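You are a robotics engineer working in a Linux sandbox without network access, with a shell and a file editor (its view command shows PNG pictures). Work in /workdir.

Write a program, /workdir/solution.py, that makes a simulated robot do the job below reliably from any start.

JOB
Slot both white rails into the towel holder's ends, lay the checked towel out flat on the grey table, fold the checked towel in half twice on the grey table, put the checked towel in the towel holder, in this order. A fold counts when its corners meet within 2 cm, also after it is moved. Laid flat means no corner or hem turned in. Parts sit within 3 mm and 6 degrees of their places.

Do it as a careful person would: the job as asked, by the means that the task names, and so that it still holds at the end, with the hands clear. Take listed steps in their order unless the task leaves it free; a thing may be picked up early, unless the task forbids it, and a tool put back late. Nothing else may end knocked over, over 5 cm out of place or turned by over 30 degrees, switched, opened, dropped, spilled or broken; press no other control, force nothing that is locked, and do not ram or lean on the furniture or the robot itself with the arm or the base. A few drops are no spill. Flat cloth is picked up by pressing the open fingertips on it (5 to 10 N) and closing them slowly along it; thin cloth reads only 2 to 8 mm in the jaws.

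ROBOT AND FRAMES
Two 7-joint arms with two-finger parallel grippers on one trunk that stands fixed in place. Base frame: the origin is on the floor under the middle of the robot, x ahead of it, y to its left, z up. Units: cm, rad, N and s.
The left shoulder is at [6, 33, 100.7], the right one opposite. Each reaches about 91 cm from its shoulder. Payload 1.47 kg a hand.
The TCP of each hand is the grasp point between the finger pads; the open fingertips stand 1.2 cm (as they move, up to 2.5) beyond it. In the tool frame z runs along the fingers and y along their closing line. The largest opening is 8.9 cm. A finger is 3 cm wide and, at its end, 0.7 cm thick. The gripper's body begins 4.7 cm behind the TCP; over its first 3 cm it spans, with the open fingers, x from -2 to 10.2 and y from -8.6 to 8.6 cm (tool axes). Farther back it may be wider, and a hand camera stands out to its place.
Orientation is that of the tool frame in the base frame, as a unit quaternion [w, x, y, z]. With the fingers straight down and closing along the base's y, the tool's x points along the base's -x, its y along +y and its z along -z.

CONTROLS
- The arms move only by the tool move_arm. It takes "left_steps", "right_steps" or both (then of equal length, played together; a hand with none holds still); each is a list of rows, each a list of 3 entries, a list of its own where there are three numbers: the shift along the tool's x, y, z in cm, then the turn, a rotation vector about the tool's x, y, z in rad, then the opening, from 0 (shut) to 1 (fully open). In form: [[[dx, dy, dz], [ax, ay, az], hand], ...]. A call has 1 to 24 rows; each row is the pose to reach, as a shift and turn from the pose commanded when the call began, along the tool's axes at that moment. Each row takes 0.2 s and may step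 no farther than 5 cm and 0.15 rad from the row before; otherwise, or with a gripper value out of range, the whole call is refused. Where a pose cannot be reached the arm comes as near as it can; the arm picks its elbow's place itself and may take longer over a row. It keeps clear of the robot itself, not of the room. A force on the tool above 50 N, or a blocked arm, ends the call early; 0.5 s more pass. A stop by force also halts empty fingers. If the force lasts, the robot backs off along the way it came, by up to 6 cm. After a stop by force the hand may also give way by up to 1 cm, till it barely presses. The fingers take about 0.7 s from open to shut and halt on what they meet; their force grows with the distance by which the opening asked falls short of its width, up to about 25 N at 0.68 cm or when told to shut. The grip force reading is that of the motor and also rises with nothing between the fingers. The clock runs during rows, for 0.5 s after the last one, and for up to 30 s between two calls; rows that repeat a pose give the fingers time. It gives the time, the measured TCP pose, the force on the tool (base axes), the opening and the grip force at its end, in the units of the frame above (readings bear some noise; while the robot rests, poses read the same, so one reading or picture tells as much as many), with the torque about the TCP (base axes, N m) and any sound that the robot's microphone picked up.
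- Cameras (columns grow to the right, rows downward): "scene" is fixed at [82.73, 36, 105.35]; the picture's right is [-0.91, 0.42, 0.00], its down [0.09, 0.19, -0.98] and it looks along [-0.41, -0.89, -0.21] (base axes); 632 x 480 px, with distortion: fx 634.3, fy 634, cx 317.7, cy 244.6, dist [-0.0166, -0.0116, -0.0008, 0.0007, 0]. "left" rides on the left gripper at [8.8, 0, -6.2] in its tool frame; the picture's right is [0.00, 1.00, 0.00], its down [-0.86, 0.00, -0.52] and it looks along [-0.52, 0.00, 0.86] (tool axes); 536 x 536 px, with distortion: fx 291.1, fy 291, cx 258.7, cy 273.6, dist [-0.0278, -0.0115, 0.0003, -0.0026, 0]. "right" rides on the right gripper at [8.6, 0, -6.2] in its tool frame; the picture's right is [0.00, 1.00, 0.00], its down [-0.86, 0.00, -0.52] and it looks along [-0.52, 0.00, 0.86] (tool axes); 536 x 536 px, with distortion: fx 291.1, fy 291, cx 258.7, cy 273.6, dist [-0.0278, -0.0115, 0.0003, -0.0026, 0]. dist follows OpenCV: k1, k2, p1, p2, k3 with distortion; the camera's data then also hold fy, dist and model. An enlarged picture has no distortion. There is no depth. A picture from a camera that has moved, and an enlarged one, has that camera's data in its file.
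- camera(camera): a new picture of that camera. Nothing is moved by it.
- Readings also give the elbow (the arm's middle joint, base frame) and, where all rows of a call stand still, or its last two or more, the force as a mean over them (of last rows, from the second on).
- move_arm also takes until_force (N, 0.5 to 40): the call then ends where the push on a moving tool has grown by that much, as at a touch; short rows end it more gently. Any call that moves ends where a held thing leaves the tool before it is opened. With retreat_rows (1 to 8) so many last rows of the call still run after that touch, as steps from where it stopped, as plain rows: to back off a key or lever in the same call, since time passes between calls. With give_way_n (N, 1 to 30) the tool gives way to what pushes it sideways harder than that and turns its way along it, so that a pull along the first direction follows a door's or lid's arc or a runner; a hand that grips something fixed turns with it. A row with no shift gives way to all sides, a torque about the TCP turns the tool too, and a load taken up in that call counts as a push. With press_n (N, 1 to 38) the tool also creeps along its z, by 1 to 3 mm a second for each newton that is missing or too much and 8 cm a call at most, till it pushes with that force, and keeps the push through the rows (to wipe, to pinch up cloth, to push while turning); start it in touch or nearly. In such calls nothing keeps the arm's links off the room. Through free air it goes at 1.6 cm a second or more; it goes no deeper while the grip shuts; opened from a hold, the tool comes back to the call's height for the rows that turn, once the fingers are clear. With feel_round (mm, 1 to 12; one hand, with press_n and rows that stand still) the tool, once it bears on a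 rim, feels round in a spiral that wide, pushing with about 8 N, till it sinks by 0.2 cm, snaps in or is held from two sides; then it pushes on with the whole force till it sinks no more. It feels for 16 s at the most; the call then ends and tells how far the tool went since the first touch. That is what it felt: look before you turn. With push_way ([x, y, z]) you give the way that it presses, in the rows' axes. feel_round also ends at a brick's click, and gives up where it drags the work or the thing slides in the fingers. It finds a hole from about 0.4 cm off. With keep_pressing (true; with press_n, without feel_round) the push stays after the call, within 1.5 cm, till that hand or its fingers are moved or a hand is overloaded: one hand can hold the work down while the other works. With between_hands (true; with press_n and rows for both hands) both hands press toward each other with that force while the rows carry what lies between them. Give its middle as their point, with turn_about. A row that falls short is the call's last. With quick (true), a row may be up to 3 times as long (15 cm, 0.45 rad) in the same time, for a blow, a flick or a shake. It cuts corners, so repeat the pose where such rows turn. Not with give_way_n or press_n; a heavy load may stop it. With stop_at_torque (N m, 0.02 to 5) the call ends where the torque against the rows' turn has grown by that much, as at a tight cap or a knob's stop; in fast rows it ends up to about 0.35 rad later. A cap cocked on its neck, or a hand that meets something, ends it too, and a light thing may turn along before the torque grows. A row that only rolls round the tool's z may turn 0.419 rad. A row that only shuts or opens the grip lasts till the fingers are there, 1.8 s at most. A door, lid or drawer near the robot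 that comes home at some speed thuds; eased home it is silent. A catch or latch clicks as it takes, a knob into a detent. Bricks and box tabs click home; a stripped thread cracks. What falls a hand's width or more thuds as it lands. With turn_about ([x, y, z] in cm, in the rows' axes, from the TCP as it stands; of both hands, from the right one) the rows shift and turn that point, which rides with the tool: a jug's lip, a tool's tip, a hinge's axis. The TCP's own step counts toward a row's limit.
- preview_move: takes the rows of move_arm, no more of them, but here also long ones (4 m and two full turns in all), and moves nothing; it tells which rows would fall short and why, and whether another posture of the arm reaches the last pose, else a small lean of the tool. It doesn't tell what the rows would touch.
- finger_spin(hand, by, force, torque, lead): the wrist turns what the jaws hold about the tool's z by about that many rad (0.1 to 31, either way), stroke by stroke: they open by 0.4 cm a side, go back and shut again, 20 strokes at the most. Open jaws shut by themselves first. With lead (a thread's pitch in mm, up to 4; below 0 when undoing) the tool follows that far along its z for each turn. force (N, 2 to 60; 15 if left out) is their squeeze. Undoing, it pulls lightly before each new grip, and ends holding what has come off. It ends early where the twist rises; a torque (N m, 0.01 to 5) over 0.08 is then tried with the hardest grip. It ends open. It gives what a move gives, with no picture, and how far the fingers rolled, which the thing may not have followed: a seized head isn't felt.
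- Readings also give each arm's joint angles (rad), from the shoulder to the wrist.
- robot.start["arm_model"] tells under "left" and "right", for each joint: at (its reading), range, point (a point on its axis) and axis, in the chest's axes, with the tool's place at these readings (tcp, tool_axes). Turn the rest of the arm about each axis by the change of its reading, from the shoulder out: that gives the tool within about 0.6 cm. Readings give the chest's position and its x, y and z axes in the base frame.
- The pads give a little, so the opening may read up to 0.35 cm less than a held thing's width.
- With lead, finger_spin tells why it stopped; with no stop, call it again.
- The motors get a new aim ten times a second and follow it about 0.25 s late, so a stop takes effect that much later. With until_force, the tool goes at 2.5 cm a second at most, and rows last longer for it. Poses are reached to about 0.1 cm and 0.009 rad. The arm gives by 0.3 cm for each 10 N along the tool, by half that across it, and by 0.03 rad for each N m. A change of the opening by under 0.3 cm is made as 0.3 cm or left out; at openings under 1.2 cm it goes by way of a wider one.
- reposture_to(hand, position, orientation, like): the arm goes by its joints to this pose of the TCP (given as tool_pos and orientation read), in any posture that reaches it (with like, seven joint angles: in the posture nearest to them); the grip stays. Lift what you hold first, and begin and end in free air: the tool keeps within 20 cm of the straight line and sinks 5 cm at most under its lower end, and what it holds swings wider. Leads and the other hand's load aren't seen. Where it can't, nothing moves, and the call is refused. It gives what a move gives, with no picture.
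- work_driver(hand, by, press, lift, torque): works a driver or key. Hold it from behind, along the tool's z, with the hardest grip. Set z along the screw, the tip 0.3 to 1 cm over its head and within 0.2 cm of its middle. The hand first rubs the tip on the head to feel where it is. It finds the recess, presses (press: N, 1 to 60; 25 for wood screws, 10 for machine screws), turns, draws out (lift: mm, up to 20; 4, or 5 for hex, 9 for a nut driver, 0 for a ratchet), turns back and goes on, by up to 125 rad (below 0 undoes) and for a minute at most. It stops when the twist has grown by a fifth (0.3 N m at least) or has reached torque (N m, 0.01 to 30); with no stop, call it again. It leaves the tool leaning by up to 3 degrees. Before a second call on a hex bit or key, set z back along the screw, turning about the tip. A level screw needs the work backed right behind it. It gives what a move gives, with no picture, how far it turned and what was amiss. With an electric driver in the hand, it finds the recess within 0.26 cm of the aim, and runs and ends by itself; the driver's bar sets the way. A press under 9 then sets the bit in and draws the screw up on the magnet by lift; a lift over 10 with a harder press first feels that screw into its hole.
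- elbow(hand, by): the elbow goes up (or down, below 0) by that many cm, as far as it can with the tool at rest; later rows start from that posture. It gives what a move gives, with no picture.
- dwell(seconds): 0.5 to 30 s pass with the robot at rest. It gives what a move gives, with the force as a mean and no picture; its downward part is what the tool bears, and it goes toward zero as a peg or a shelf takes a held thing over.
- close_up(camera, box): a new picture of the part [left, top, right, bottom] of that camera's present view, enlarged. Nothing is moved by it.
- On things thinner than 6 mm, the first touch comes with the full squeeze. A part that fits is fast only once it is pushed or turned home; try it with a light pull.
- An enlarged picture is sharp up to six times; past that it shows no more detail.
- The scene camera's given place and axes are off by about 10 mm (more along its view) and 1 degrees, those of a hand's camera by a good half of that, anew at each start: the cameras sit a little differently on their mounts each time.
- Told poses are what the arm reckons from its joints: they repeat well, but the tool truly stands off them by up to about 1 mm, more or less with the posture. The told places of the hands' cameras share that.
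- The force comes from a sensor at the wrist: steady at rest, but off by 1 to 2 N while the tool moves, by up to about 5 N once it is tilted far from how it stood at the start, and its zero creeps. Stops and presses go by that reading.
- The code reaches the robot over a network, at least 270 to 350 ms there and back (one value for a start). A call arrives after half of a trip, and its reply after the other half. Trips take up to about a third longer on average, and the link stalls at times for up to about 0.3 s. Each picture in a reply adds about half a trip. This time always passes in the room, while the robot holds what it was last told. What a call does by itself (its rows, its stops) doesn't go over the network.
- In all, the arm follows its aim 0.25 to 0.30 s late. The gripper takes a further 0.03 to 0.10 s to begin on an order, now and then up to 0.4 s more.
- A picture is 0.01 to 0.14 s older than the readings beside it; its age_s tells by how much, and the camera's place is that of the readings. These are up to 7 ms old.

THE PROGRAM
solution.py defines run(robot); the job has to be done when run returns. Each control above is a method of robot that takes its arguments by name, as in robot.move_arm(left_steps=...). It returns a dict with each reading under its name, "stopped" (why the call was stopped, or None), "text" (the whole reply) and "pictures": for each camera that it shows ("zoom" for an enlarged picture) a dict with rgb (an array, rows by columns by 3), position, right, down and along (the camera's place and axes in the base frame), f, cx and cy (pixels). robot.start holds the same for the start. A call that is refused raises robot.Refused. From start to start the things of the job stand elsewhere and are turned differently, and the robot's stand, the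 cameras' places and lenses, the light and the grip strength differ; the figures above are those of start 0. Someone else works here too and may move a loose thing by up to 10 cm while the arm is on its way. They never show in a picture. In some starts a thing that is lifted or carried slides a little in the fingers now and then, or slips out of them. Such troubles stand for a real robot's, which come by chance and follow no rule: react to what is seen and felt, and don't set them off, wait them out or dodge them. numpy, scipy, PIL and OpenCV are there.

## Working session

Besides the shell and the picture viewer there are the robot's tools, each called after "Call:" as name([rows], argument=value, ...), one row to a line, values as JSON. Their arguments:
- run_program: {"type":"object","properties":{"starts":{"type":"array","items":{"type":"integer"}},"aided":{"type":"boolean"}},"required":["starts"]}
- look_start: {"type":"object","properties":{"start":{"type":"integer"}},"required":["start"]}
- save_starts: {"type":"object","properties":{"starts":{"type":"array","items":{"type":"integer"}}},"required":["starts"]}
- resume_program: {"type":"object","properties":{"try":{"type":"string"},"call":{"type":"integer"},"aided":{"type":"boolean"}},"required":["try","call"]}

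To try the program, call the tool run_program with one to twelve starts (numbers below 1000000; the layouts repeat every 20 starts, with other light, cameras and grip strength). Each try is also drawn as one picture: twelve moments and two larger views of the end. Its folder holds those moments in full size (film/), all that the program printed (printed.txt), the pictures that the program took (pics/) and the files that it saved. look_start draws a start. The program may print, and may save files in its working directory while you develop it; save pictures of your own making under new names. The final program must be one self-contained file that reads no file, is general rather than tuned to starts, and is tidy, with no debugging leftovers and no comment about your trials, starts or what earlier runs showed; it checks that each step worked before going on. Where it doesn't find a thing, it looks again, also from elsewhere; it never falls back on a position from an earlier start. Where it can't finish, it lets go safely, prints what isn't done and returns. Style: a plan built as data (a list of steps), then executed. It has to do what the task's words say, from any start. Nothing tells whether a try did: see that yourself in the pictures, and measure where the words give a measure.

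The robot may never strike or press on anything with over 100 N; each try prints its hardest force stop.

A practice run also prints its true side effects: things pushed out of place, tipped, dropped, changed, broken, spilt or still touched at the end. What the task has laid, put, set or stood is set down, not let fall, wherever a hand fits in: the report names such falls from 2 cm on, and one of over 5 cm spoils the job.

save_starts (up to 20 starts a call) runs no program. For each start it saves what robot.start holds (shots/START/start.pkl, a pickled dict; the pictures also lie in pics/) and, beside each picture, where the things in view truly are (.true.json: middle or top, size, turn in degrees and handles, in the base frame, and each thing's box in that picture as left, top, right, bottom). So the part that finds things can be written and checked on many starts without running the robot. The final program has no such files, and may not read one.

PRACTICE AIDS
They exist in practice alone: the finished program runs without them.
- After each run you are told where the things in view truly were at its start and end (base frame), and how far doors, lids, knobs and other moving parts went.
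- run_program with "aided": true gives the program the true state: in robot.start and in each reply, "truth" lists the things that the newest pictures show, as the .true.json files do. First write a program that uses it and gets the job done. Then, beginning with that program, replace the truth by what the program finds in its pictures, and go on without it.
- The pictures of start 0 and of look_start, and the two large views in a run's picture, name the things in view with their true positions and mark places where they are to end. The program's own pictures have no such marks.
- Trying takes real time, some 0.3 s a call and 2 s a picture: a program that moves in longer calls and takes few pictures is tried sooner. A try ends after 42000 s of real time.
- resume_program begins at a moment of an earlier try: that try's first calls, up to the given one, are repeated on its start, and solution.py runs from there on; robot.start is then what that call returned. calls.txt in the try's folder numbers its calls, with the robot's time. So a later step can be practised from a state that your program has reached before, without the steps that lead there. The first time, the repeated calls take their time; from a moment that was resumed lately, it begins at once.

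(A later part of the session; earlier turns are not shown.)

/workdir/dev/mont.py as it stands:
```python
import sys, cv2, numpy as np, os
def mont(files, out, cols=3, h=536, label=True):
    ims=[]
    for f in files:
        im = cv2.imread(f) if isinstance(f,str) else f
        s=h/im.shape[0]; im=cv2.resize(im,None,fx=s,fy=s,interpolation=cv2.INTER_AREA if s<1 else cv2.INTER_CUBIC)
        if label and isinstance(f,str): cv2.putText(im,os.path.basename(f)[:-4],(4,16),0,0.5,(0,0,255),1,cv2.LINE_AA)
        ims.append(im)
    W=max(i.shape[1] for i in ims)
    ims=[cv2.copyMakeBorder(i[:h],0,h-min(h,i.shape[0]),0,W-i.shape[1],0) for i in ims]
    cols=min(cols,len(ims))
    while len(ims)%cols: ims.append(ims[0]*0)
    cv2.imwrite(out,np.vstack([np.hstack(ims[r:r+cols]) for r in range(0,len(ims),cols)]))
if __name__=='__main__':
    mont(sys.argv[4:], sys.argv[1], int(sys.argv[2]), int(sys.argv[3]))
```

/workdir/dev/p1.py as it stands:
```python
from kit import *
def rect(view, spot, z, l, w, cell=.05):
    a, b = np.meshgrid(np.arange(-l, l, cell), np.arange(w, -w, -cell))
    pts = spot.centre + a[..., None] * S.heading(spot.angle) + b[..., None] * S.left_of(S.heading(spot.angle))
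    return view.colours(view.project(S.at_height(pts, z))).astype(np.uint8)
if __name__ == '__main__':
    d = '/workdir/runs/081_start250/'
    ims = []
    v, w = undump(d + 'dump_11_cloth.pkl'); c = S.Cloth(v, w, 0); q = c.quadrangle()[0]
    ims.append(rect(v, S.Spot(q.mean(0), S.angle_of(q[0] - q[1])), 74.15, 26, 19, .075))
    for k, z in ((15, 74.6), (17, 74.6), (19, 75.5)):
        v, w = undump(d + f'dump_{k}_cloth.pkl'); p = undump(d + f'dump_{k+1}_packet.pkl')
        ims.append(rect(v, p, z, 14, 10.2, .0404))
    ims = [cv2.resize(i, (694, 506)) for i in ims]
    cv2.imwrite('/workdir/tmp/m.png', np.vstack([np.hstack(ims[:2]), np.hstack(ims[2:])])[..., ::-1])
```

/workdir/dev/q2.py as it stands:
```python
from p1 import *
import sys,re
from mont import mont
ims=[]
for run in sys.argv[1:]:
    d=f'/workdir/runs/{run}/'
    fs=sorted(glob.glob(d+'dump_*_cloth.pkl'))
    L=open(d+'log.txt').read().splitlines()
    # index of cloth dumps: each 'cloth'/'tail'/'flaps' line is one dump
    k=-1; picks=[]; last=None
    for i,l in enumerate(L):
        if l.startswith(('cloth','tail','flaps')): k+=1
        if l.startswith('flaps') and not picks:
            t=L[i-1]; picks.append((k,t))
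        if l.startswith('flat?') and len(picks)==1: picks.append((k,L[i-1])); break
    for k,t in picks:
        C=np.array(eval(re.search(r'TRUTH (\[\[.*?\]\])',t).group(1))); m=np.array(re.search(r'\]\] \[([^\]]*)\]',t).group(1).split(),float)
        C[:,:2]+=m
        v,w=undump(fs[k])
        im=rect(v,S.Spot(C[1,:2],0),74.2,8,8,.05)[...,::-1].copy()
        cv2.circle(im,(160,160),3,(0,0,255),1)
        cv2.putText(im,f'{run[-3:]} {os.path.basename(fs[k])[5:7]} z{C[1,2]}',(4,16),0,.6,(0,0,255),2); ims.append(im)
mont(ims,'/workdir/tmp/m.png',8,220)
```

```bash
cd /workdir; cat src/10_arms.py
```

```text
# ---------------------------------------------------------------- arms

SHOULDER = {"left": np.array([6.0, 33.0, 100.7]), "right": np.array([6.0, -33.0, 100.7])}
WRIST_BACK, WRIST_ASIDE, WRIST_RANGE = 24.68, 7.6, 63.8
FULL_GAP, FINGER_WIDTH, FINGER_THICKNESS = 8.89, 3.0, 0.7
ROWS_PER_CALL = 24
ROW_TURN = 0.135


def orientation(yaw, lean=(0.0, 0.0)):
    """Tool axes with the fingers down, turned by yaw and then leant toward the given (x, y).

    At yaw 0 the jaws close along y and the camera is on the robot's side.
    """
    tip = Rotation.from_rotvec([lean[1], -lean[0], 0.0])
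    return (tip * Rotation.from_euler("z", yaw)).as_matrix() @ np.diag([-1.0, 1.0, -1.0])


def outward(hand, pos):
    return unit(np.asarray(pos)[:2] - SHOULDER[hand][:2])


def easy_yaw(hand, pos):
    """The yaw in the middle of the wrist's range."""
    return angle_of(outward(hand, pos)) + PI


def closing_yaw(hand, pos, line):
    """The easier of the two yaws that close the jaws along this line."""
    return nearest_turn(angle_of(line) - PI / 2, easy_yaw(hand, pos))


def stretch(hand, pos, axes):
    """How far the wrist is from the shoulder in this pose."""
    span = np.asarray(pos) - WRIST_BACK * axes[:, 2] - SHOULDER[hand]
    along = span @ axes[:, 2]
    return math.hypot(along, math.sqrt(max(span @ span - along**2, 0.0)) - WRIST_ASIDE)


def lean_to_reach(hand, pos, lean=(0.0, 0.0), way=None, limit=WRIST_RANGE):
    """The given lean, with as little added along way (default: outward) as brings pos into reach."""
    out = outward(hand, pos)
    way = out if way is None else unit(way) * math.copysign(1.0, np.dot(way, out))
    lean = np.asarray(lean, float)
    amounts = np.arange(0.0, 1.8, 0.01)
    spans = []
    for amount in amounts:
        spans.append(stretch(hand, pos, orientation(0.0, lean + amount * way)))
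        if spans[-1] <= limit:
            break
    return lean + amounts[int(np.argmin(spans))] * way


def tip_length(gap):
    """How far the fingertips stand beyond the TCP at this opening."""
    return 2.5 - 0.0155 * gap**2


@dataclass
class Aim:
    """Where a hand is to go. A yaw or gap of None stays as it is."""
    pos: np.ndarray
    yaw: float = None
    gap: float = None
    lean: tuple = (0.0, 0.0)

    @classmethod
    def of(cls, pos, axes):
        fingers = axes[:, 2]
        sideways = np.linalg.norm(fingers[:2])
        lean = fingers[:2] * math.atan2(sideways, -fingers[2]) / max(sideways, 1e-9)
        turn = orientation(0.0, lean).T @ axes
        return cls(pos, -math.atan2(turn[1, 0], turn[0, 0]), None, lean)


def fingertips_at(hand, point, yaw, gap=None, lean=(0.0, 0.0)):
    """The pose that has the fingertips over this point, with their lowest edge at its height.

    Near the table the hand leans for reach across its closing line, so that both fingers stay level.
    """
    pos, length = np.asarray(point, float) + [0, 0, 2.5], tip_length(gap or 0.0)
    half_size = np.array([FINGER_WIDTH / 2, (gap or 0.0) / 2 + FINGER_THICKNESS])
    low = point[2] < TABLE_Z + 10 and abs(heading(yaw) @ outward(hand, pos)) > 0.5
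    for _ in range(3):
        full_lean = lean_to_reach(hand, pos, lean, heading(yaw) if low else None)
        axes = orientation(yaw, full_lean)
        pos = point - length * axes[:, 2] + [0, 0, half_size @ abs(axes[2, :2])]
    return Aim(pos, yaw, gap, full_lean)


PARKED = {"left": Aim(np.array([28.0, 38.0, 108.0]), PI, FULL_GAP),
          "right": Aim(np.array([21.0, -66.0, 108.0]), PI, FULL_GAP)}
PLAIN_POSTURE = {"left": [-0.2, 0.0, 0.0, 2.1, 0.0, 1.2, 0.0], "right": [-1.1, -0.2, 0.0, 2.1, 0.0, 1.2, 0.0]}
CLEAR_Z = 98.0


class Arms:
    """Moves the hands along straight legs and keeps their latest readings."""

    def __init__(self, robot):
        self.robot = robot
        self.readings = dict(robot.start)
        self.gap = {hand: self.width(hand) for hand in HANDS}
        self.holding = set()

    def call(self, control, **arguments):
        try:
            reply = getattr(self.robot, control)(**arguments)
        except self.robot.Refused as refusal:
            raise Trouble(f"{control} was refused: {refusal}") from refusal
        if control != "preview_move":
            self.readings.update(reply)
        return reply

    def pos(self, hand):
        return np.array(self.readings[hand + "_tool_pos"], float)

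    def axes(self, hand):
        w, x, y, z = self.readings[hand + "_orientation"]
        return Rotation.from_quat([x, y, z, w]).as_matrix()

    def width(self, hand):
        return self.readings[hand + "_gripper_width"]

    def force(self, hand):
        return np.array(self.readings[hand + "_wrist_force"], float)

    def here(self, hand):
        """The present pose as an Aim."""
        aim = Aim.of(self.pos(hand), self.axes(hand))
        roll = self.readings[hand + "_joint angles"][6] * (1 if hand == "left" else -1)
        return replace(aim, yaw=nearest_turn(aim.yaw, easy_yaw(hand, aim.pos) + roll, 2 * PI), gap=self.gap[hand])

    def _frames(self, legs, step):
        """Poses, one for each row, that lead through the legs; a leg maps hands to Aims."""
        last = {hand: self.here(hand) for leg in legs for hand in leg}
        frames = []
        for leg in legs:
            goal = dict(last)
            for hand, aim in leg.items():
                pos = np.asarray(aim.pos, float)
                yaw = last[hand].yaw if aim.yaw is None else nearest_turn(aim.yaw, easy_yaw(hand, pos), 2 * PI)
                goal[hand] = Aim(pos, yaw, last[hand].gap if aim.gap is None else aim.gap, lean_to_reach(hand, pos, aim.lean))
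            count = max(max(np.linalg.norm(goal[hand].pos - last[hand].pos) / step,
                            math.hypot(goal[hand].yaw - last[hand].yaw,
                                       np.linalg.norm(goal[hand].lean - last[hand].lean)) / ROW_TURN, 1)
                        for hand in goal)
            while True:
                part = [{hand: self._between(hand, last[hand], goal[hand], share) for hand in goal}
                        for share in np.linspace(0, 1, math.ceil(count) + 1)]
                turns = [Rotation.from_matrix(a[hand][1].T @ b[hand][1]).magnitude()
                         for a, b in zip(part, part[1:]) for hand in goal]
                if max(turns) <= ROW_TURN or count > 150:
                    break
                count *= 1.15
            frames += part[1:]
            last = goal
        return frames

    @staticmethod
    def _between(hand, start, end, share):
        pos = start.pos + share * (end.pos - start.pos)
        lean = lean_to_reach(hand, pos, start.lean + share * (end.lean - start.lean), limit=WRIST_RANGE + 0.7)
        return pos, orientation(start.yaw + share * (end.yaw - start.yaw), lean), end.gap

    def _rows(self, frames):
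        rows = {}
        for hand in frames[0]:
            pos, axes = self.pos(hand), self.axes(hand)
            rows[hand + "_steps"] = [
                [(axes.T @ (p - pos)).tolist(), Rotation.from_matrix(axes.T @ r).as_rotvec().tolist(),
                 float(np.clip(gap / FULL_GAP, 0, 1))] for p, r, gap in (frame[hand] for frame in frames)]
        return rows

    def _away(self, frame):
        """How far the hands are from a frame; a radian counts as 5 cm."""
        return max(math.dist(pos, self.pos(hand)) + 5 * Rotation.from_matrix(axes.T @ self.axes(hand)).magnitude()
                   for hand, (pos, axes, _) in frame.items())

    def play(self, frames, **options):
        """Runs the frames. True if they all ran, False if a touch that was asked for ended them.

        After a row that falls just short, the rest still run.
        """
        while frames:
            part, frames = frames[:ROWS_PER_CALL], frames[ROWS_PER_CALL:]
            reply = self.call("move_arm", **self._rows(part), **options)
            self.gap.update({hand: frame[2] for hand, frame in part[-1].items()})
            stopped, reached = reply["stopped"], min(range(len(part)), key=lambda k: self._away(part[k]))
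            if stopped and "left the tool" in stopped:
                if any(f"{hand} hand" in stopped for hand in self.holding):
                    raise Slipped(stopped)
                frames = part[reached:] + frames
            elif stopped and "until_force" in options and "limit" not in stopped:
                return False
            elif stopped:
                raise (OutOfReach if "blocked" in stopped else Trouble)(stopped)
            elif "out of reach" in reply["text"]:
                log("SHORT", reply["t"], reached, len(part), self._away(part[reached]), [line for line in reply["text"].splitlines() if "out of reach" in line], [reply[hand + "_joint angles"] for hand in part[0]])
                if self._away(part[reached]) > 1.8:
                    raise OutOfReach(next(line for line in reply["text"].splitlines() if "out of reach" in line))
                frames = part[reached + 1:] + frames
        return True

    def go(self, *legs, step=4.5, rest=0, **options):
        """Moves through the legs, at most step a row, then rests for so many rows."""
        frames = self._frames(legs, step)
        return self.play(frames + frames[-1:] * rest, **options)

    def step_through(self, legs, **options):
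        """Moves through the legs with one row for each."""
        self.play([{hand: (aim.pos, orientation(aim.yaw, aim.lean), aim.gap) for hand, aim in leg.items()} for leg in legs], **options)

    def can_go(self, *legs):
        frames = self._frames(legs, 4.5)
        keep = np.unique(np.linspace(0, len(frames) - 1, ROWS_PER_CALL).round().astype(int))
        return "every row is in reach" in self.call("preview_move", **self._rows([frames[i] for i in keep]))

    def shifted(self, hand, shift, gap=None):
        """The Aim that moves a hand by a shift without turning it."""
        return Aim(self.pos(hand) + shift, None, gap, self.here(hand).lean)

    def is_parked(self, hand):
        joints = np.subtract(self.readings[hand + "_joint angles"], PLAIN_POSTURE[hand])
        return math.dist(self.pos(hand), PARKED[hand].pos) < 2 and abs(joints[:6]).max() < 1.0

    def park(self, hands=HANDS):
        """Lifts these hands and takes them aside. An arm that has got twisted goes back to its plain posture."""
        hands = [hand for hand in hands if not self.is_parked(hand)]
        if hands:
            with contextlib.suppress(OutOfReach):
                self.go({hand: self.shifted(hand, [0, 0, max(0.0, CLEAR_Z - self.pos(hand)[2])]) for hand in hands},
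                        {hand: PARKED[hand] for hand in hands})
        hands = [hand for hand in hands if not self.is_parked(hand)]
        for hand, out in itertools.product(hands, (10, 0, -10)):
            pos = self.pos(hand)
            if pos[2] < CLEAR_Z - 4:
                with contextlib.suppress(OutOfReach):
                    self.go({hand: Aim(at_height(pos[:2] + out * outward(hand, pos), CLEAR_Z))})
        for hand in hands:
            log("REPOSTURE", hand, self.readings["t"], self.pos(hand), self.readings[hand + "_joint angles"])
            x, y, z, w = Rotation.from_matrix(orientation(PARKED[hand].yaw)).as_quat()
            self.call("reposture_to", hand=hand, position=PARKED[hand].pos.tolist(), orientation=[w, x, y, z], like=PLAIN_POSTURE[hand])
            log("   ->", self.readings["t"], self.pos(hand), self.readings[hand + "_joint angles"])

    def fingertips(self, hand):
        return self.pos(hand) + tip_length(self.width(hand)) * self.axes(hand)[:, 2]
```

```bash
cd /workdir/dev; python3 q2.py $(cd ../runs; ls -d 081_* 082_*) 2>&1 | tail; python3 fl.py 081 082
```

```text
081_start240 271.2 [34/35 o0.73 z3.0 w33/32] RELAY (0.47,0.21) !Slipped [44/47 o0.92 z3.4 w30/33] => take the towel  361.6
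081_start242 274.0 [34/36 o0.73 z2.9 w33/31] RELAY (0.46,0.3) [45/46 o0.96 z1.7 w32/33] BACK [42/44 o0.91 z2.9 w33/33] sm [47/47 o1.0 z0.9 w33/33] => pinch its middl 413.5
081_start242 516.1 [34/29 o0.47 z2.7 w33/33] => take the towel  528.8
081_start243 269.7 [37/38 o0.79 z3.5 w33/32] RELAY (0.25,0.19) [47/45 o0.96 z2.2 w33/33] sm [47/47 o1.0 z0.7 w33/33] => pinch its middl 370.1
081_start244 309.9 [37/38 o0.79 z3.2 w33/30] RELAY (0.31,0.48) [46/45 o0.96 z1.9 w32/33] BACK [43/43 o0.91 z3.1 w33/33] sm [48/48 o1.0 z1.0 w33/33] => pinch its middl 447.1
081_start245 296.9 [34/33 o0.71 z3.4 w32/34] RELAY (0.22,0.37) [45/41 o0.92 z1.9 w32/34] BACK [41/39 o0.85 z0.8 w33/34] sm [48/47 o1.0 z0.7 w33/34] => pinch its middl 426.6
081_start245 569.4 [34/30 o0.49 z2.2 w33/34] => take the towel  583.3
081_start246 513.0 [34/19 o0.29 z4.9 w10/24] => take the towel  531.9
081_start247 300.3 [33/33 o0.66 z3.1 w33/25] RELAY (0.23,0.0) !Missed( [34/33 o0.65 z3.1 w33/25] RELAY (0.32,0.23) [40/39 o0.82 z2.5 w29/33] BACK [37/37 o0.78 z1.9 w31/32] sm [45/47 o0.98 z1.8 w31/33] sm [45/47 o0.98 z1.8 w31/33] RELAY BACK !Missed( [36/34 o0.74 z4.1 w33/33] RELAY (0.23,0.21) [41/40 o0.84 z1.1 w33/33] sm [47/47 o1.0 z1.0 w33/33] => pinch its middl 633.8
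081_start249 271.5 [37/36 o0.77 z2.6 w30/32] RELAY (0.32,0.6) [46/43 o0.91 z1.7 w31/33] sm [47/45 o0.96 z1.6 w31/33] sm [47/45 o0.97 z1.6 w31/33] sm [47/45 o0.96 z1.6 w31/33] => take the towel  439.6
081_start249 579.5 [37/37 o0.64 z4.5 w23/28] => take the towel  597.5
081_start250 285.4 [36/40 o0.79 z3.4 w33/30] RELAY (0.28,0.44) [47/44 o0.96 z1.7 w33/33] BACK [46/47 o0.95 z1.9 w33/33] sm [47/47 o1.0 z0.7 w33/33] => pinch its middl 418.9
081_start253 279.3 [34/33 o0.61 z3.4 w33/31] RELAY (0.39,0.31) [41/42 o0.88 z1.9 w34/33] sm [48/47 o1.0 z0.8 w34/33] => pinch its middl 388.1
082_start260 292.1 [32/35 o0.7 z3.4 w33/31] RELAY (0.33,0.24) [47/42 o0.91 z2.8 w33/34] sm [48/47 o1.0 z0.7 w33/33] => pinch its middl 397.8
082_start261 354.2 [33/38 o0.73 z2.3 w30/30] RELAY (0.24,0.65) [45/45 o0.95 z2.1 w31/33] BACK [43/43 o0.9 z2.9 w32/33] sm [47/47 o1.0 z0.6 w32/33] BACK [37/36 o0.77 z4.3 w32/33] sm [47/47 o1.0 z0.6 w32/33] RELAY (0.2,0.2) !Slipped [28/37 o0.31 z4.6 w20/12]
082_start262 268.6 [34/33 o0.68 z3.9 w33/31] RELAY (0.15,0.3) !Missed( [34/33 o0.64 z3.8 w33/31] RELAY (0.23,0.23) [45/44 o0.94 z2.7 w31/33] BACK [43/42 o0.9 z2.9 w33/33] sm [47/47 o1.0 z1.0 w33/33] => pinch its middl 443.1
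082_start263 358.1 [36/37 o0.76 z4.3 w32/26] RELAY (0.24,0.24) [47/44 o0.93 z2.2 w31/32] sm [47/47 o0.99 z1.2 w31/32] sm [47/47 o0.99 z1.2 w31/32] BACK [36/36 o0.76 z2.2 w32/32] sm [47/47 o1.0 z1.2 w32/32] RELAY BACK !Missed( [40/40 o0.85 z3.0 w32/32] RELAY (0.24,0.52) [46/46 o0.98 z1.2 w32/32] sm [47/48 o1.0 z1.2 w32/32] sm [47/48 o1.0 z1.2 w32/32] BACK [35/36 o0.75 z2.6 w32/32] sm [47/48 o1.0 z1.2 w32/32] RELAY BACK !Missed( [41/42 o0.88 z3.3 w32/32] RELAY (0.24,0.24) [44/46 o0.95 z1.8 w30/32] BACK [42/43 o0.9 z3.1 w31/32] sm [47/47 o1.0 z1.2 w31/32] BACK
082_start265 445.4 [34/30 o0.57 z3.2 w29/34] RELAY (0.21,0.36) [43/42 o0.93 z1.7 w33/33] sm [47/47 o1.0 z1.0 w33/33] => pinch its middl 553.6
082_start266 317.7 [39/38 o0.8 z3.4 w33/29] RELAY (0.38,0.38) [47/46 o0.98 z1.1 w33/33] sm [47/47 o1.0 z0.8 w33/33] => pinch its middl 417.6
082_start267 283.9 [33/33 o0.66 z3.7 w33/30] RELAY (0.2,0.71) [38/37 o0.79 z3.0 w33/33] sm [47/48 o1.0 z0.8 w33/33] => pinch its middl 388.8
082_start268 477.2 [33/33 o0.66 z3.3 w28/33] RELAY (0.44,0.48) [44/39 o0.9 z2.2 w33/32] sm
082_start272 477.1 [30/33 o0.66 z4.4 w28/33] RELAY (0.24,0.4) [46/45 o0.97 z1.3 w33/33] sm [47/47 o1.0 z0.8 w33/33] => pinch its middl 586.6
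082_start273 492.5 [33/33 o0.63 z3.7 w30/33] RELAY (0.25,0.25) [40/38 o0.83 z2.1 w32/33] sm [47/47 o1.0 z1.5 w32/33] => pinch its middl 600.0
```

View /workdir/tmp/m.png

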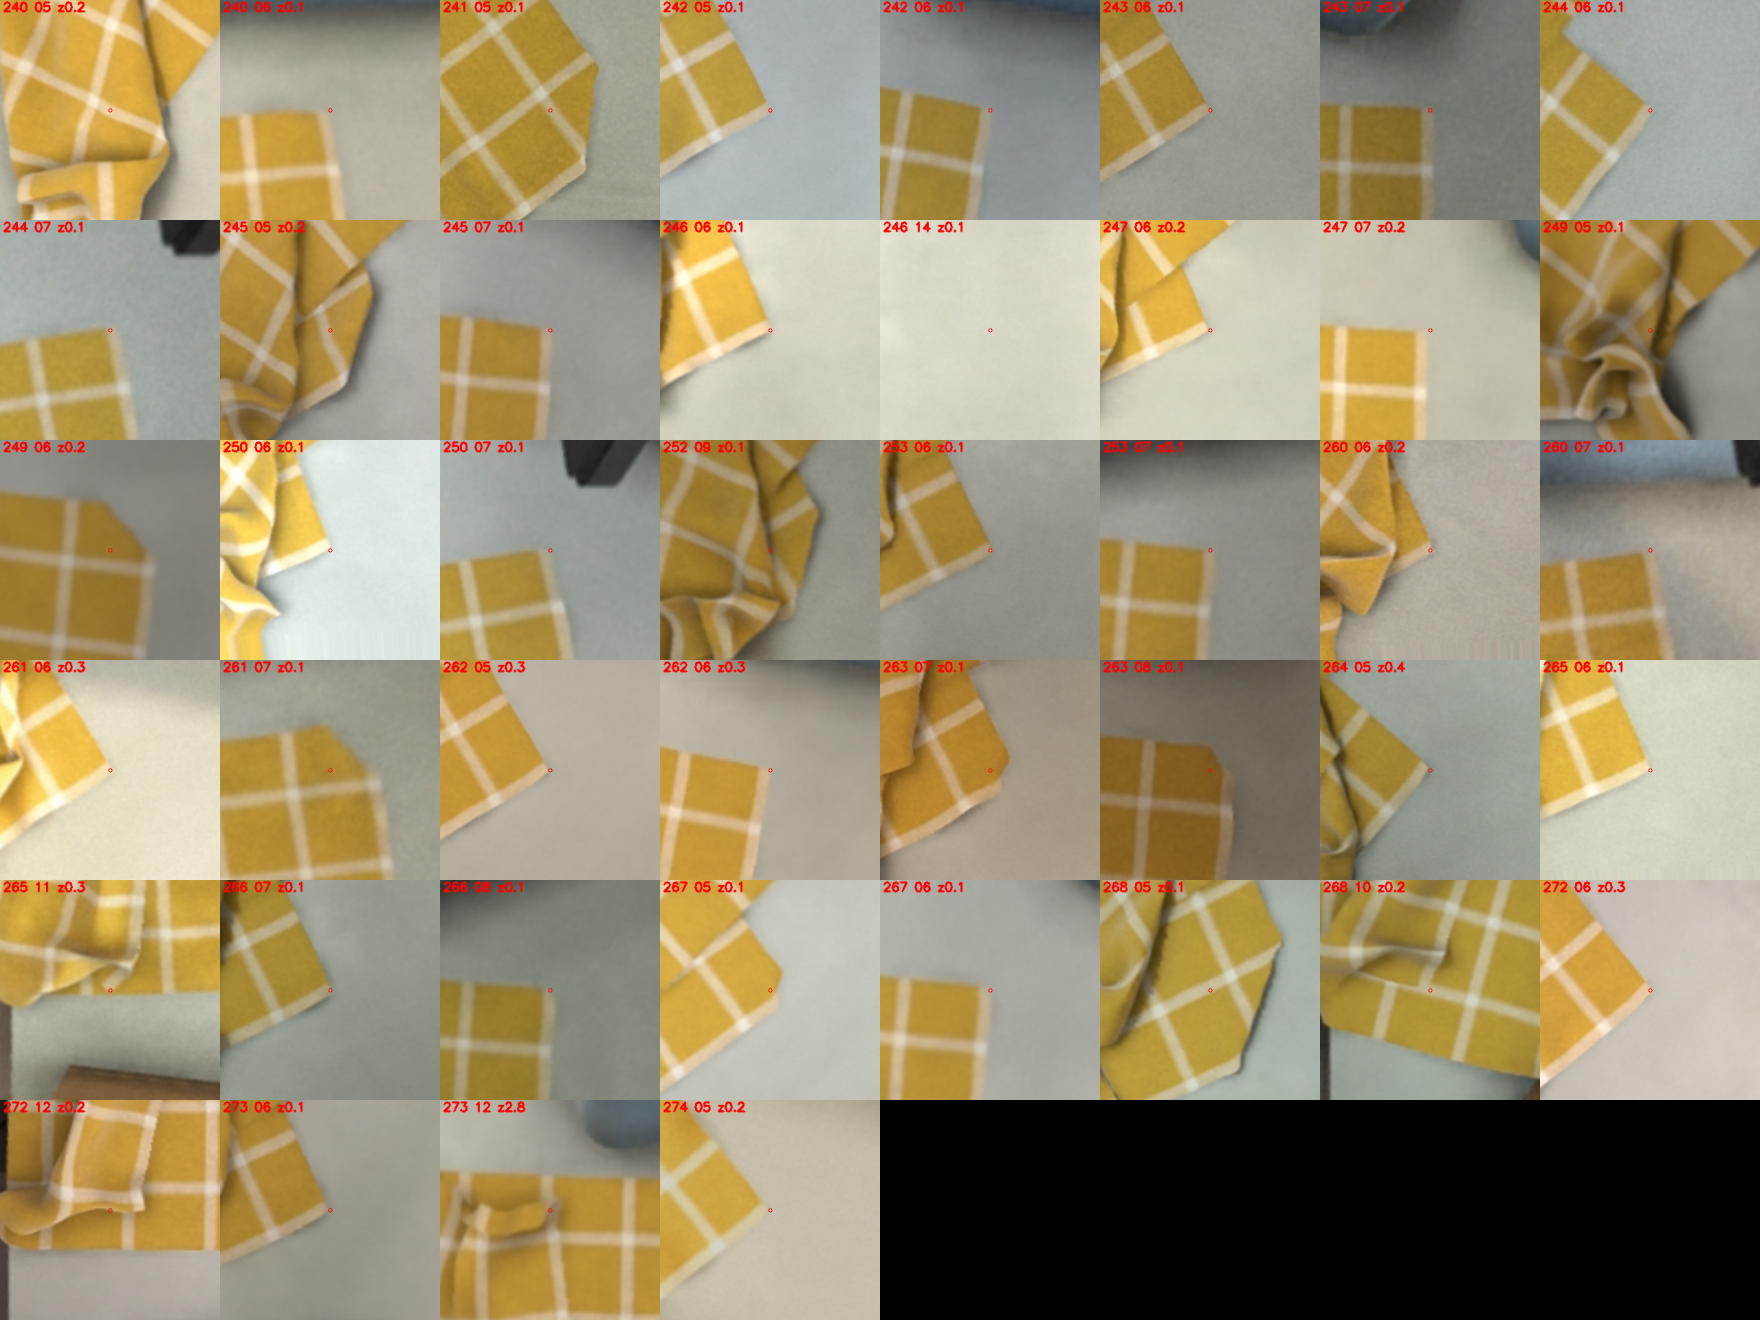

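```bash
cd /workdir; for r in runs/081_* runs/082_*; do echo $r $(grep -E "^taut|^grip" $r/log.txt | head -7 | awk '{printf "%s:%s ", $1, ($1=="taut"?$2:$2)}'); done; sed -n '/take it by a hem/,/lay the towel flat/p' runs/082_start261/log.txt | cut -c1-220
```

```text
runs/081_start240 grip:left grip:right taut:51.67 grip:right taut:29.93 grip:left grip:right
runs/081_start241 grip:left grip:right taut:51.93 grip:left grip:left grip:right grip:right
runs/081_start242 grip:left grip:right taut:51.96 grip:right taut:25.61 grip:left grip:right
runs/081_start243 grip:left grip:right grip:right taut:51.97 grip:right taut:29.55 grip:left
runs/081_start244 grip:left grip:right taut:51.82 grip:right taut:27.0 grip:left grip:right
runs/081_start245 grip:left grip:right taut:51.84 grip:right grip:right taut:30.15 grip:left
runs/081_start246 grip:left grip:right taut:51.92 grip:left grip:right grip:right grip:right
runs/081_start247 grip:left grip:right grip:right taut:51.87 grip:right taut:24.77
runs/081_start249 grip:left grip:right taut:51.31 grip:right taut:29.83 grip:left grip:right
runs/081_start250 grip:left grip:right grip:right taut:48.88 grip:right taut:25.53
runs/081_start252 grip:left grip:right taut:52.0 grip:right taut:21.81
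runs/081_start253 grip:left grip:right grip:right taut:51.74 grip:right taut:29.47 grip:left
runs/082_start260 grip:left grip:right grip:right taut:50.75 grip:right taut:27.81 grip:left
runs/082_start261 grip:left grip:right taut:50.96 grip:right taut:25.55
runs/082_start262 grip:left grip:right taut:52.03 grip:right taut:27.12
runs/082_start263 grip:left grip:right grip:right taut:51.83 grip:right taut:24.34
runs/082_start264 grip:left grip:right taut:51.53 grip:right grip:right taut:22.7 grip:left
runs/082_start265 grip:left grip:right grip:right taut:50.07 grip:left grip:right grip:right
runs/082_start266 grip:left grip:right grip:right taut:50.48 grip:right taut:27.65
runs/082_start267 grip:left grip:right taut:51.97 grip:right taut:25.99
runs/082_start268 grip:left grip:right taut:51.86 grip:right grip:right taut:21.74 grip:left
runs/082_start272 grip:left grip:right grip:right taut:49.14 grip:left grip:right grip:right
runs/082_start273 grip:left grip:right grip:right taut:51.87 grip:left grip:left grip:left
runs/082_start274 grip:left grip:right taut:52.02 grip:right taut:21.93 grip:left grip:right
STEP take it by a hem 281.9
  moved 286.0 [['left', array([ 43.06,  -6.31, 105.96]), 0.24], ['right', array([ 42.94, -28.76, 105.71]), 0.2]]
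  moved 294.1 [['left', array([ 43.  ,   7.87, 106.07]), 0.24], ['right', array([ 43.02, -43.09, 105.96]), 0.2]]
taut 50.96 [ 0.7 -4.2 -0.5] [ 0.2  3.8 -0.6]
  moved 296.7 [['left', array([ 52.05,   7.95, 103.97]), 0.24], ['right', array([ 52.04, -42.28, 103.91]), 0.2]]
  moved 300.4 [['left', array([29.07,  7.89, 85.07]), 0.24], ['right', array([ 28.95, -42.12,  85.05]), 0.2]]
  moved 303.5 [['left', array([29.91,  6.42, 84.95]), 0.24], ['right', array([ 28.12, -28.8 ,  76.02]), 0.2]]
   TRUTH [[-9.5, -18.0, 0.6], [6.2, -10.1, 0.3], [-6.2, 23.4, 9.8], [9.6, 4.7, 0.3]] [ 35.52 -14.9 ] 0.37 86.5 pairs [29.7 37.  17.6 26.3 42.5 15.2]
flaps [[array([2.2, 7.4]), 0.32], [array([-0.7, -8.2]), 1.52], [array([-16.6, -16.6]), 3.07], [array([-11.4, -15.6]), 4.65], [array([-19.3,  -5.7]), 5.8]]
grip right 0.95 [41.43 -8.05] 3.79 3.14
pinch [['right', array([41.57, -7.88, 74.16]), 0.2, 8.6, array([0., 0.])]]
  moved 328.1 [['left', array([ 42.96,  -6.46, 105.93]), 0.24], ['right', array([ 42.86, -29.14, 105.66]), 0.2]]
  moved 330.1 [['left', array([ 42.89,  -5.01, 105.99]), 0.24], ['right', array([ 42.91, -30.56, 105.64]), 0.2]]
taut 25.55 [ 0.5 -3.  -0.3] [ 0.2  2.5 -0.5]
STEP lay it down by that hem 330.1
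  moved 332.3 [['left', array([ 42.04,  -5.34, 122.25]), 0.24], ['right', array([ 42.05, -29.94, 122.27]), 0.2]]
  moved 342.2 [['left', array([ 68.03,  -5.32, 121.2 ]), 0.24], ['right', array([ 67.99, -29.94, 121.12]), 0.2]]
  moved 351.2 [['left', array([33.97, -5.38, 76.  ]), 0.24], ['right', array([ 33.9 , -29.98,  75.98]), 0.2]]
STEP lay the towel flat 354.2
```

```bash
cd /workdir; ls runs/082_start261/ runs/082_start261/film runs/082_start261/pics | head -120; cat dev/h24.py
```

```text
runs/082_start261/:
calls.txt
dump_01_examine.pkl
dump_02_examine.pkl
dump_03_examine.pkl
dump_04_cloth.pkl
dump_05_cloth.pkl
dump_06_cloth.pkl
dump_07_cloth.pkl
dump_08_cloth.pkl
dump_09_cloth.pkl
dump_10_cloth.pkl
dump_11_cloth.pkl
dump_12_cloth.pkl
dump_13_cloth.pkl
dump_14_cloth.pkl
dump_15_cloth.pkl
film
film.png
log.txt
pics
printed.txt
solution.py
state_0000.0.pkl
state_0006.6.pkl
state_0026.6.pkl
state_0033.8.pkl
state_0080.4.pkl
state_0117.0.pkl
state_0121.7.pkl
state_0207.2.pkl
state_0215.0.pkl
state_0240.6.pkl
state_0281.9.pkl
state_0330.1.pkl
state_0354.2.pkl

runs/082_start261/film:
00_0s.png
01_27s.png
02_51s.png
03_86s.png
04_117s.png
05_157s.png
06_199s.png
07_253s.png
08_320s.png
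09_415s.png
10_528s.png
11_657s.png

runs/082_start261/pics:
000_left.json
000_left.png
000_right.json
000_right.png
000_scene.json
000_scene.png
005_right.json
005_right.png
008_right.json
008_right.png
010_right.json
010_right.png
013_right.json
013_right.png
015_right.json
015_right.png
018_right.json
018_right.png
021_right.json
021_right.png
024_right.json
024_right.png
026_right.json
026_right.png
029_right.json
029_right.png
038_right.json
038_right.png
042_right.json
042_right.png
051_right.json
051_right.png
054_right.json
054_right.png
056_right.json
056_right.png
059_right.json
059_right.png
072_right.json
072_right.png
075_right.json
075_right.png
077_right.json
077_right.png
080_right.json
080_right.png
102_right.json
102_right.png
105_right.json
105_right.png
109_right.json
109_right.png
117_right.json
117_right.png
120_right.json
120_right.png
122_right.json
122_right.png
124_right.json
124_right.png
138_right.json
138_right.png
154_right.json
154_right.png
173_right.json
173_right.png
175_right.json
175_right.png
_HOLDERS = np.array([[51.0,-52.3],[42.1,-55.4],[44.4,-49.7],[49.5,-47.7],[43.1,-46.6],[48.4,-42.4],[47.6,-45.7],[59.2,-48.1],[55.4,-29.6],[41.6,-49.0],[56.8,-55.3],[55.1,-57.5],[48.4,-33.4],[47.0,-60.3],[48.7,-38.6],[56.2,-51.6],[44.7,-53.3],[52.0,-41.1],[50.9,-49.9],[47.1,-39.7]])
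# right: inset, pressed gaps, rise; left: inset, pressed gaps, press, rise
VARIANTS = [((1.0, [4.8, 0], 0), (1.8, [6.2, 5.0, 3.8, 2.7], 10, 0.45)),
            ((0.6, [4.8, 0], 0), (3.0, [4.8, 3.6, 2.4, 1.3, 0], 7, 0)),
            ((1.0, [4.8, 1.4], 0.3), (1.2, [4.8, 3.6, 2.4, 1.4], 7, 0.3))]
_V = [0]
def draw_in(self, C0, tag):
    C = truth('scene')
    if C is None or C0 is None: return C
    n = heading(self.crease.angle); side = (C0[:, :2] - self.crease.centre) @ n
    order = sorted(range(4), key=lambda k: (side[k] > 0, -C0[k, 2]))
    d = -np.sign(side) * ((C - C0)[:, :2] @ n)
    log('DRAW', tag, 'ids', order, 'near T,L far T,L', d[order], 'reach', abs((C[:, :2] - self.crease.centre) @ n)[order], [self.arms.width(h) for h in HANDS])
    return C
def staged(self, hand, point, yaw, gaps, press, rise, C0):
    arms = self.arms
    over = lambda z: {hand: fingertips_at(hand, at_height(point, z), yaw, gaps[0])}
    arms.go(over(HOVER_Z), rest=1)
    self.descend(over(TABLE_Z + 0.4))
    if hand == 'left':
        self.work_jaws([hand], [gaps[0]] * 3, press_n=press); arms.call('camera', camera='left')
    for a, b in zip(gaps, gaps[1:]):
        rows = [a, *np.linspace(a, 1.4, 6), 0.0] if a - b > 4 else [a, 0.0] if b == 0 else [a, *np.linspace(a, b, round((a - b) / 0.6) + 1), b]
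        self.work_jaws([hand], rows, press_n=press)
        draw_in(self, C0, f'{hand} {b}')
        if hand == 'left': arms.call('camera', camera='left')
    if rise:
        pos, axes = arms.pos(hand) + [0, 0, rise], arms.axes(hand)
        arms.play([{hand: (pos, axes, g)} for g in [gaps[-1], *np.arange(gaps[-1] - 0.6, 1.3, -0.6), 0.0]])
        draw_in(self, C0, f'{hand} shut')
        if hand == 'left': arms.call('camera', camera='left')
    log('pinch', [(hand, arms.fingertips(hand), arms.width(hand), arms.force(hand)[2], arms.here(hand).lean)])
def pinch_double(self):
    arms = self.arms
    places = self.find_crease(SECOND_FOLD)
    (ri, rg, rr), (li, lg, lp, lr) = VARIANTS[_V[0] % 3]
    log('VARIANT', _V[0] % 3); _V[0] += 1
    full = self.half + CREASE_INSET
    self.half = full - (ri + li) / 2
    self.crease = self.crease.moved(0, (ri - li) / 2)
    point, yaw = self.crease.at(0, -self.half), places['right'][1]
    C0 = truth('scene')
    staged(self, 'right', point, yaw, rg, PRESS, rr, C0)
    arms.holding.add('right')
    span = 2 * full - 3.6 - 3
    lifted = self.crease.at(0, span - math.sqrt(span**2 - RIDGE_LIFT**2) - self.half)
    self.move({"right": fingertips_at("right", at_height(lifted, TABLE_Z + 0.3 + RIDGE_LIFT), yaw, 0.0)}, step=1.4)
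    C0 = draw_in(self, C0, 'lifted')
    if arms.width("right") > TWO_LAYERS_HUNG:
        for k in range(3):
            staged(self, 'left', self.crease.at(0, self.half), yaw, lg, lp, lr, C0)
            if 0.43 < arms.width('left') < 1.0:
                arms.holding.add('left'); return
            self.unpinch(['left'], min(lg[0], 4.8), HOVER_Z)
            draw_in(self, C0, 'undone')
            _, lg, lp, lr = VARIANTS[(_V[0] + k) % 3][1]
    self.move({"right": fingertips_at("right", at_height(point, TABLE_Z + 0.4), yaw, 0.0)}, step=1.4)
    self.unpinch(["right"], CREASE_GAP)
    raise Missed("the jaws do not catch the lower layer")
Folder.pinch_double = pinch_double
_begin = begin
def begin(step):
    if _ARMS[0].readings['t'] > CAP and ('a corner' in step.name or 'rail' in step.name or 'flat' in step.name): raise SystemError('time')
    _begin(step)
CAP = 560
def run(robot):
    h = [t for t in robot.start['truth'] if t['name'] == 'towel holder' and 'centre' in t]
    if h: _V[0] = int(np.linalg.norm(_HOLDERS - h[0]['centre'][:2], axis=1).argmin())
    arms = Arms(robot)
    try: print([s.name for s in execute(make_plan(arms), arms)])
    except SystemError: print('time cap')
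```

```bash
cd /workdir; for r in runs/081_* runs/082_*; do grep -B1 "^flat?" $r/log.txt | grep -v "^--" | awk -v r=${r: -3} '/TRUTH/{t=$0; sub(/.*TRUTH /,"",t); sub(/\]\] .*/,"]]",t)} /^flat/{l=$0; sub(/\] \[[^]]*\]$/,"]",l); print r, l, t}' ; done | awk '{s=$0; gsub(/[\[\],]/," ",s); split(s,a," "); if (a[3]>46 && a[5]>46) print}' | cut -c1-200
```

```text
242 flat? [47.37 33.48 47.33 33.21] 0.55 [0.42, 0.55, 0.24, 0.44] [[19.8, -20.9, 0.1], [26.4, 11.6, 0.1], [-19.9, 21.0, 0.1], [-26.2, -11.7, 0.1]]
243 flat? [47.49 33.18 47.08 32.92] 0.69 [0.37, 0.47, 0.38, 0.69] [[23.5, -16.5, 0.1], [23.4, 16.8, 0.1], [-23.9, 16.3, 0.1], [-23.1, -16.7, 0.1]]
244 flat? [47.58 33.28 47.64 33.44] 0.39 [0.22, 0.25, 0.34, 0.39] [[26.4, -12.0, 0.3], [20.1, 20.8, 0.1], [-26.6, 11.9, 0.1], [-19.8, -20.8, 0.1]]
245 flat? [47.55 33.46 47.4  33.27] 0.36 [0.36, 0.18, 0.16, 0.16] [[22.6, -18.2, 0.6], [24.7, 14.9, 0.1], [-22.6, 18.4, 0.5], [-24.8, -15.1, 0.2]]
247 flat? [47.42 33.43 47.36 32.9 ] 0.56 [0.16, 0.37, 0.41, 0.56] [[22.0, -18.2, 0.5], [24.9, 14.8, 0.6], [-22.6, 18.3, 0.1], [-24.2, -14.9, 0.7]]
250 flat? [47.44 33.35 47.29 33.17] 0.43 [0.16, 0.43, 0.42, 0.11] [[24.8, -14.9, 0.3], [22.4, 18.4, 0.1], [-25.0, 14.8, 0.1], [-22.1, -18.2, 0.1]]
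253 flat? [47.5  33.02 47.02 33.65] 0.46 [0.2, 0.32, 0.4, 0.46] [[21.5, -19.5, 0.1], [25.5, 14.0, 0.1], [-21.6, 19.2, 0.1], [-25.4, -13.7, 0.1]]
260 flat? [47.5  32.91 47.23 33.21] 0.41 [0.29, 0.23, 0.26, 0.23] [[24.3, -16.0, 0.2], [23.1, 17.2, 0.1], [-24.4, 16.0, 0.1], [-22.9, -17.2, 0.1]]
261 flat? [47.14 33.   47.24 33.11] 1.32 [1.32, 0.4, 0.14, 0.08] [[25.2, -14.6, 0.4], [21.2, 17.0, 0.1], [-24.5, 15.3, 0.2], [-22.0, -17.5, 0.1]]
261 flat? [47.16 32.87 47.32 33.35] 1.33 [1.33, 0.37, 0.14, 0.07] [[25.4, -14.4, 0.5], [21.0, 17.3, 0.1], [-24.7, 14.8, 0.2], [-21.8, -17.8, 0.1]]
262 flat? [47.44 33.26 47.3  33.29] 0.46 [0.29, 0.44, 0.41, 0.46] [[21.0, -20.0, 0.3], [25.6, 12.8, 0.3], [-21.0, 19.9, 0.1], [-25.5, -12.8, 0.1]]
263 flat? [47.35 33.24 47.23 32.89] 1.45 [1.45, 0.52, 0.78, 0.29] [[22.4, -18.2, 0.1], [23.4, 13.0, 0.1], [-22.0, 18.8, 0.1], [-23.6, -13.4, 1.2]]
263 flat? [47.34 33.27 47.26 32.86] 1.43 [1.43, 0.52, 0.86, 0.34] [[22.4, -18.1, 0.1], [23.2, 13.1, 0.1], [-22.2, 18.6, 0.1], [-23.6, -13.7, 1.2]]
263 flat? [47.32 33.08 47.39 33.19] 1.46 [1.46, 0.49, 0.95, 0.38] [[22.6, -18.1, 0.1], [23.2, 13.5, 0.1], [-22.3, 18.4, 0.1], [-23.5, -13.7, 1.2]]
263 flat? [47.3  33.32 47.53 33.28] 1.27 [1.27, 0.44, 0.78, 0.16] [[22.6, -18.4, 0.3], [23.4, 13.4, 0.1], [-22.2, 18.6, 0.1], [-23.8, -13.7, 1.2]]
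263 flat? [47.29 33.27 47.59 33.31] 1.21 [1.21, 0.46, 0.83, 0.23] [[22.6, -18.4, 0.3], [23.4, 13.4, 0.1], [-22.3, 18.6, 0.1], [-23.8, -13.7, 1.2]]
263 flat? [47.33 33.18 47.59 33.47] 1.28 [1.28, 0.39, 0.87, 0.19] [[22.7, -18.3, 0.3], [23.3, 13.7, 0.1], [-22.3, 18.5, 0.1], [-23.6, -13.8, 1.2]]
263 flat? [47.03 33.45 47.49 33.1 ] 1.38 [1.38, 0.51, 0.89, 0.29] [[20.6, -20.4, 0.2], [24.5, 10.4, 0.1], [-20.0, 21.1, 0.1], [-25.0, -11.0, 1.2]]
265 flat? [46.7  33.32 47.49 33.22] 0.73 [0.44, 0.31, 0.35, 0.35] [[-22.2, 18.8, 0.4], [-24.9, -14.4, 0.1], [22.2, -18.5, 0.1], [24.8, 14.2, 0.7]]
266 flat? [46.69 33.28 46.14 33.23] 0.78 [0.4, 0.34, 0.35, 0.78] [[21.6, -18.3, 0.1], [24.4, 14.6, 0.1], [-21.8, 18.3, 0.5], [-24.1, -14.6, 0.1]]
266 flat? [47.43 33.13 47.21 33.25] 0.47 [0.23, 0.3, 0.35, 0.47] [[22.1, -18.7, 0.1], [25.1, 14.3, 0.1], [-22.2, 18.6, 0.5], [-25.0, -14.2, 0.1]]
267 flat? [47.05 33.46 47.62 32.95] 0.52 [0.13, 0.44, 0.52, 0.35] [[22.8, -17.6, 0.3], [24.4, 15.6, 0.1], [-22.8, 17.4, 0.1], [-24.3, -15.6, 0.1]]
272 flat? [47.3  33.48 47.41 33.19] 0.57 [0.46, 0.57, 0.47, 0.24] [[-23.4, 16.9, 0.3], [-23.9, -16.0, 0.1], [23.5, -16.8, 0.4], [23.7, 16.0, 0.2]]
273 flat? [47.44 33.3  46.89 33.16] 0.61 [0.35, 0.61, 0.56, 0.07] [[-25.6, -13.5, 0.1], [-20.8, 18.5, 1.5], [25.3, 14.0, 0.2], [21.1, -19.0, 0.1]]
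```

```bash
cd /workdir; for r in 081_start242 081_start245; do echo == $r; awk '/see that the first fold/{f=1} f' runs/$r/log.txt | grep -vE "^  moved|^spot" | cut -c1-200 | head -40; done
```

```text
== 081_start242
STEP see that the first fold meets 458.7
cloth [48.35 -8.72] 792.7 [0.3, 0.3, 0.3, 0.4]
folded [33.48 23.44 33.54 23.46] 0.36 [33.99, 23.84] [ 68.89  -8.35  41.07  10.27  27.78  -9.04  55.64 -27.72]
   TRUTH [[13.9, -9.5, 0.4], [-13.8, 9.3, 0.3], [-13.9, 9.3, 0.1], [13.9, -9.2, 0.3]] [54.92  0.98] 0.52 74.7 pairs [ 0.3  0.2 33.5 33.4 33.6 33.3]
STEP pinch its new middle 465.9
crease [48.35 -8.71] -34.47 skew 11.35
pinch [['right', array([ 42.78, -16.83,  74.2 ]), 0.46, 6.6, array([-0.  ,  0.01])]]
TROUBLE Missed('the jaws do not catch the lower layer')
STEP see that the first fold meets 502.9
cloth [47.68 -9.84] 723.81 [0.3, 0.3, 0.3, 0.4]
folded [33.62 22.94 28.78 23.28] 1.08 [33.18, 24.77] [ 67.98 -10.08  40.25   8.93  29.15 -11.15  52.73 -27.66]
   TRUTH [[13.6, -9.6, 0.4], [-13.6, 9.5, 0.3], [-13.6, 9.4, 0.1], [13.6, -9.3, 0.3]] [53.7 -1.2] 0.47 76.7 pairs [ 0.3  0.2 33.2 33.  33.2 33.1]
TROUBLE Trouble("the towel's corners do not meet")
STEP lay the towel flat 516.1
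cloth [47.7  -9.86] 730.43 [0.3, 0.3, 0.4, 0.4]
   TRUTH [[13.6, -9.6, 0.4], [-13.6, 9.5, 0.3], [-13.6, 9.4, 0.1], [13.6, -9.3, 0.3]] [53.7 -1.2] 0.47 76.7 pairs [ 0.3  0.2 33.2 33.  33.2 33.1]
flat? [33.77 23.02 28.97 23.37] 1.09 [0.99, 1.03, 0.25, 0.07] [ 68.09 -10.1   40.23   8.99  29.07 -11.15  52.8  -27.78]
hem? [ 51.99 -28.58] 0.25 0.49 25.35 23.9
hem? [ 67.54 -10.68] 0.36 0.53 25.5 23.94
TROUBLE Trouble("the towel's far hem does not lie open")
STEP take the towel by a corner 528.8
cloth [47.7  -9.87] 730.47 [0.3, 0.3, 0.3, 0.4]
grip left 0.78 [ 64.04 -12.18] 2.45 3.92
pinch [['left', array([ 64.29, -12.33,  74.37]), 0.65, 7.6, array([ 0.08, -0.06])]]
STEP take the opposite corner 555.7
   TRUTH [[1.7, 0.6, 26.4], [-2.3, 1.7, 0.6], [-1.2, -2.0, 0.3], [1.8, -0.2, 25.5]] [57.4  10.62] 0.11 103.5 pairs [ 1.2  3.9 26.1 25.4 26.4 25.3]
tail [48.71 -3.43] 0.88 16.41
grip right 1.97 [48.22  0.97] 3.65 3.93
pinch [['right', array([48.27,  0.91, 74.43]), 0.42, 7.4, array([0., 0.])]]
TROUBLE Trouble('the left hand had no true corner')
REPOSTURE right 633.5 [ 21.01 -66.03 107.89] [-2.44, -0.77, 0.86, 2.07, 0.56, 1.63, -1.7]
   -> 637.0 [ 20.95 -65.98 107.93] [-0.27, -0.54, -0.66, 2.09, -0.32, 1.49, -0.83]
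== 081_start245
STEP see that the first fold meets 477.9
cloth [51.58 -6.47] 792.57 [0.2, 0.3, 0.5, 0.5]
folded [33.51 23.4  33.56 23.45] 0.45 [33.91, 23.84] [ 71.98  -4.77  43.    12.06  31.17  -8.13  60.16 -25.02]
   TRUTH [[14.4, -8.4, 0.8], [-14.4, 8.4, 0.3], [-14.6, 8.4, 0.1], [14.6, -8.4, 0.1]] [57.35  3.6 ] 0.52 74.9 pairs [ 0.7  0.4 33.3 33.7 33.6 33.4]
STEP pinch its new middle 485.4
crease [51.58 -6.46] -30.31 skew 2.17
pinch [['right', array([ 46.77, -14.97,  74.19]), 0.33, 7.4, array([0.01, 0.  ])]]
TROUBLE Missed('the jaws do not catch the lower layer')
STEP see that the first fold meets 521.7
cloth [50.96 -7.45] 738.9 [0.2, 0.3, 0.4, 0.5]
folded [33.84 22.88 29.9  23.23] 0.85 [33.61, 24.43] [ 71.29  -6.    41.88  10.73  32.19 -10.    58.02 -25.07]
   TRUTH [[14.5, -8.3, 0.8], [-14.4, 8.3, 0.3], [-14.6, 8.4, 0.1], [14.6, -8.3, 0.1]] [56.22  1.82] 0.48 76.2 pairs [ 0.7  0.3 33.3 33.6 33.6 33.4]
STEP pinch its new middle 529.0
crease [50.85 -7.59] -29.99 skew 1.07
pinch [['right', array([ 46.08, -15.9 ,  74.17]), 0.33, 7.3, array([0.01, 0.01])]]
TROUBLE Missed('the jaws do not catch the lower layer')
REPOSTURE right 565.2 [ 21.14 -66.04 107.84] [-2.32, -0.68, 0.83, 2.08, 0.48, 1.57, -1.62]
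   -> 569.4 [ 21.02 -66.03 108.03] [-0.26, -0.53, -0.66, 2.09, -0.32, 1.49, -0.83]
STEP lay the towel flat 569.4
cloth [50.86 -7.82] 752.35 [0.2, 0.3, 0.5, 0.6]
   TRUTH [[14.5, -8.3, 0.8], [-14.5, 8.3, 0.3], [-14.7, 8.3, 0.1], [14.6, -8.3, 0.1]] [56.17  1.6 ] 0.49 76.2 pairs [ 0.7  0.3 33.4 33.7 33.6 33.5]
flat? [33.94 23.07 30.44 23.38] 0.74 [0.69, 0.74, 0.15, 0.2] [ 71.29  -6.22  41.72  10.43  31.83 -10.41  58.21 -25.6 ]
hem? [ 57.56 -26.16] 0.19 0.4 25.05 23.78
hem? [70.99 -6.55] 0.49 0.53 25.5 23.85
TROUBLE Trouble("the towel's far hem does not lie open")
STEP take the towel by a corner 583.3
cloth [50.86 -7.81] 751.74 [0.2, 0.3, 0.5, 0.6]
REPOSTURE right 594.9 [ 21.11 -66.08 108.07] [0.05, -0.69, -0.83, 2.06, -0.49, 1.58, -0.66]
   -> 596.3 [ 21.04 -65.98 108.02] [-0.27, -0.53, -0.66, 2.09, -0.32, 1.49, -0.83]
grip left 1.02 [34.43 -8.94] 2.72 0.95
pinch [['left', array([34.65, -9.  , 74.25]), 0.63, 6.9, array([0.01, 0.  ])]]
STEP take the opposite corner 611.8
   TRUTH [[-3.4, -5.7, 0.1], [2.1, 4.8, 9.5], [5.4, 6.5, 9.9], [-4.0, -5.6, 0.1]] [61.12  5.2 ] 0.11 103.3 pairs [ 0.6  3.7 15.1 18.2 18.  15.3]
tail [57.05 -3.12] 3.4 14.19
TROUBLE Trouble('the towel does not hang from a corner')
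```

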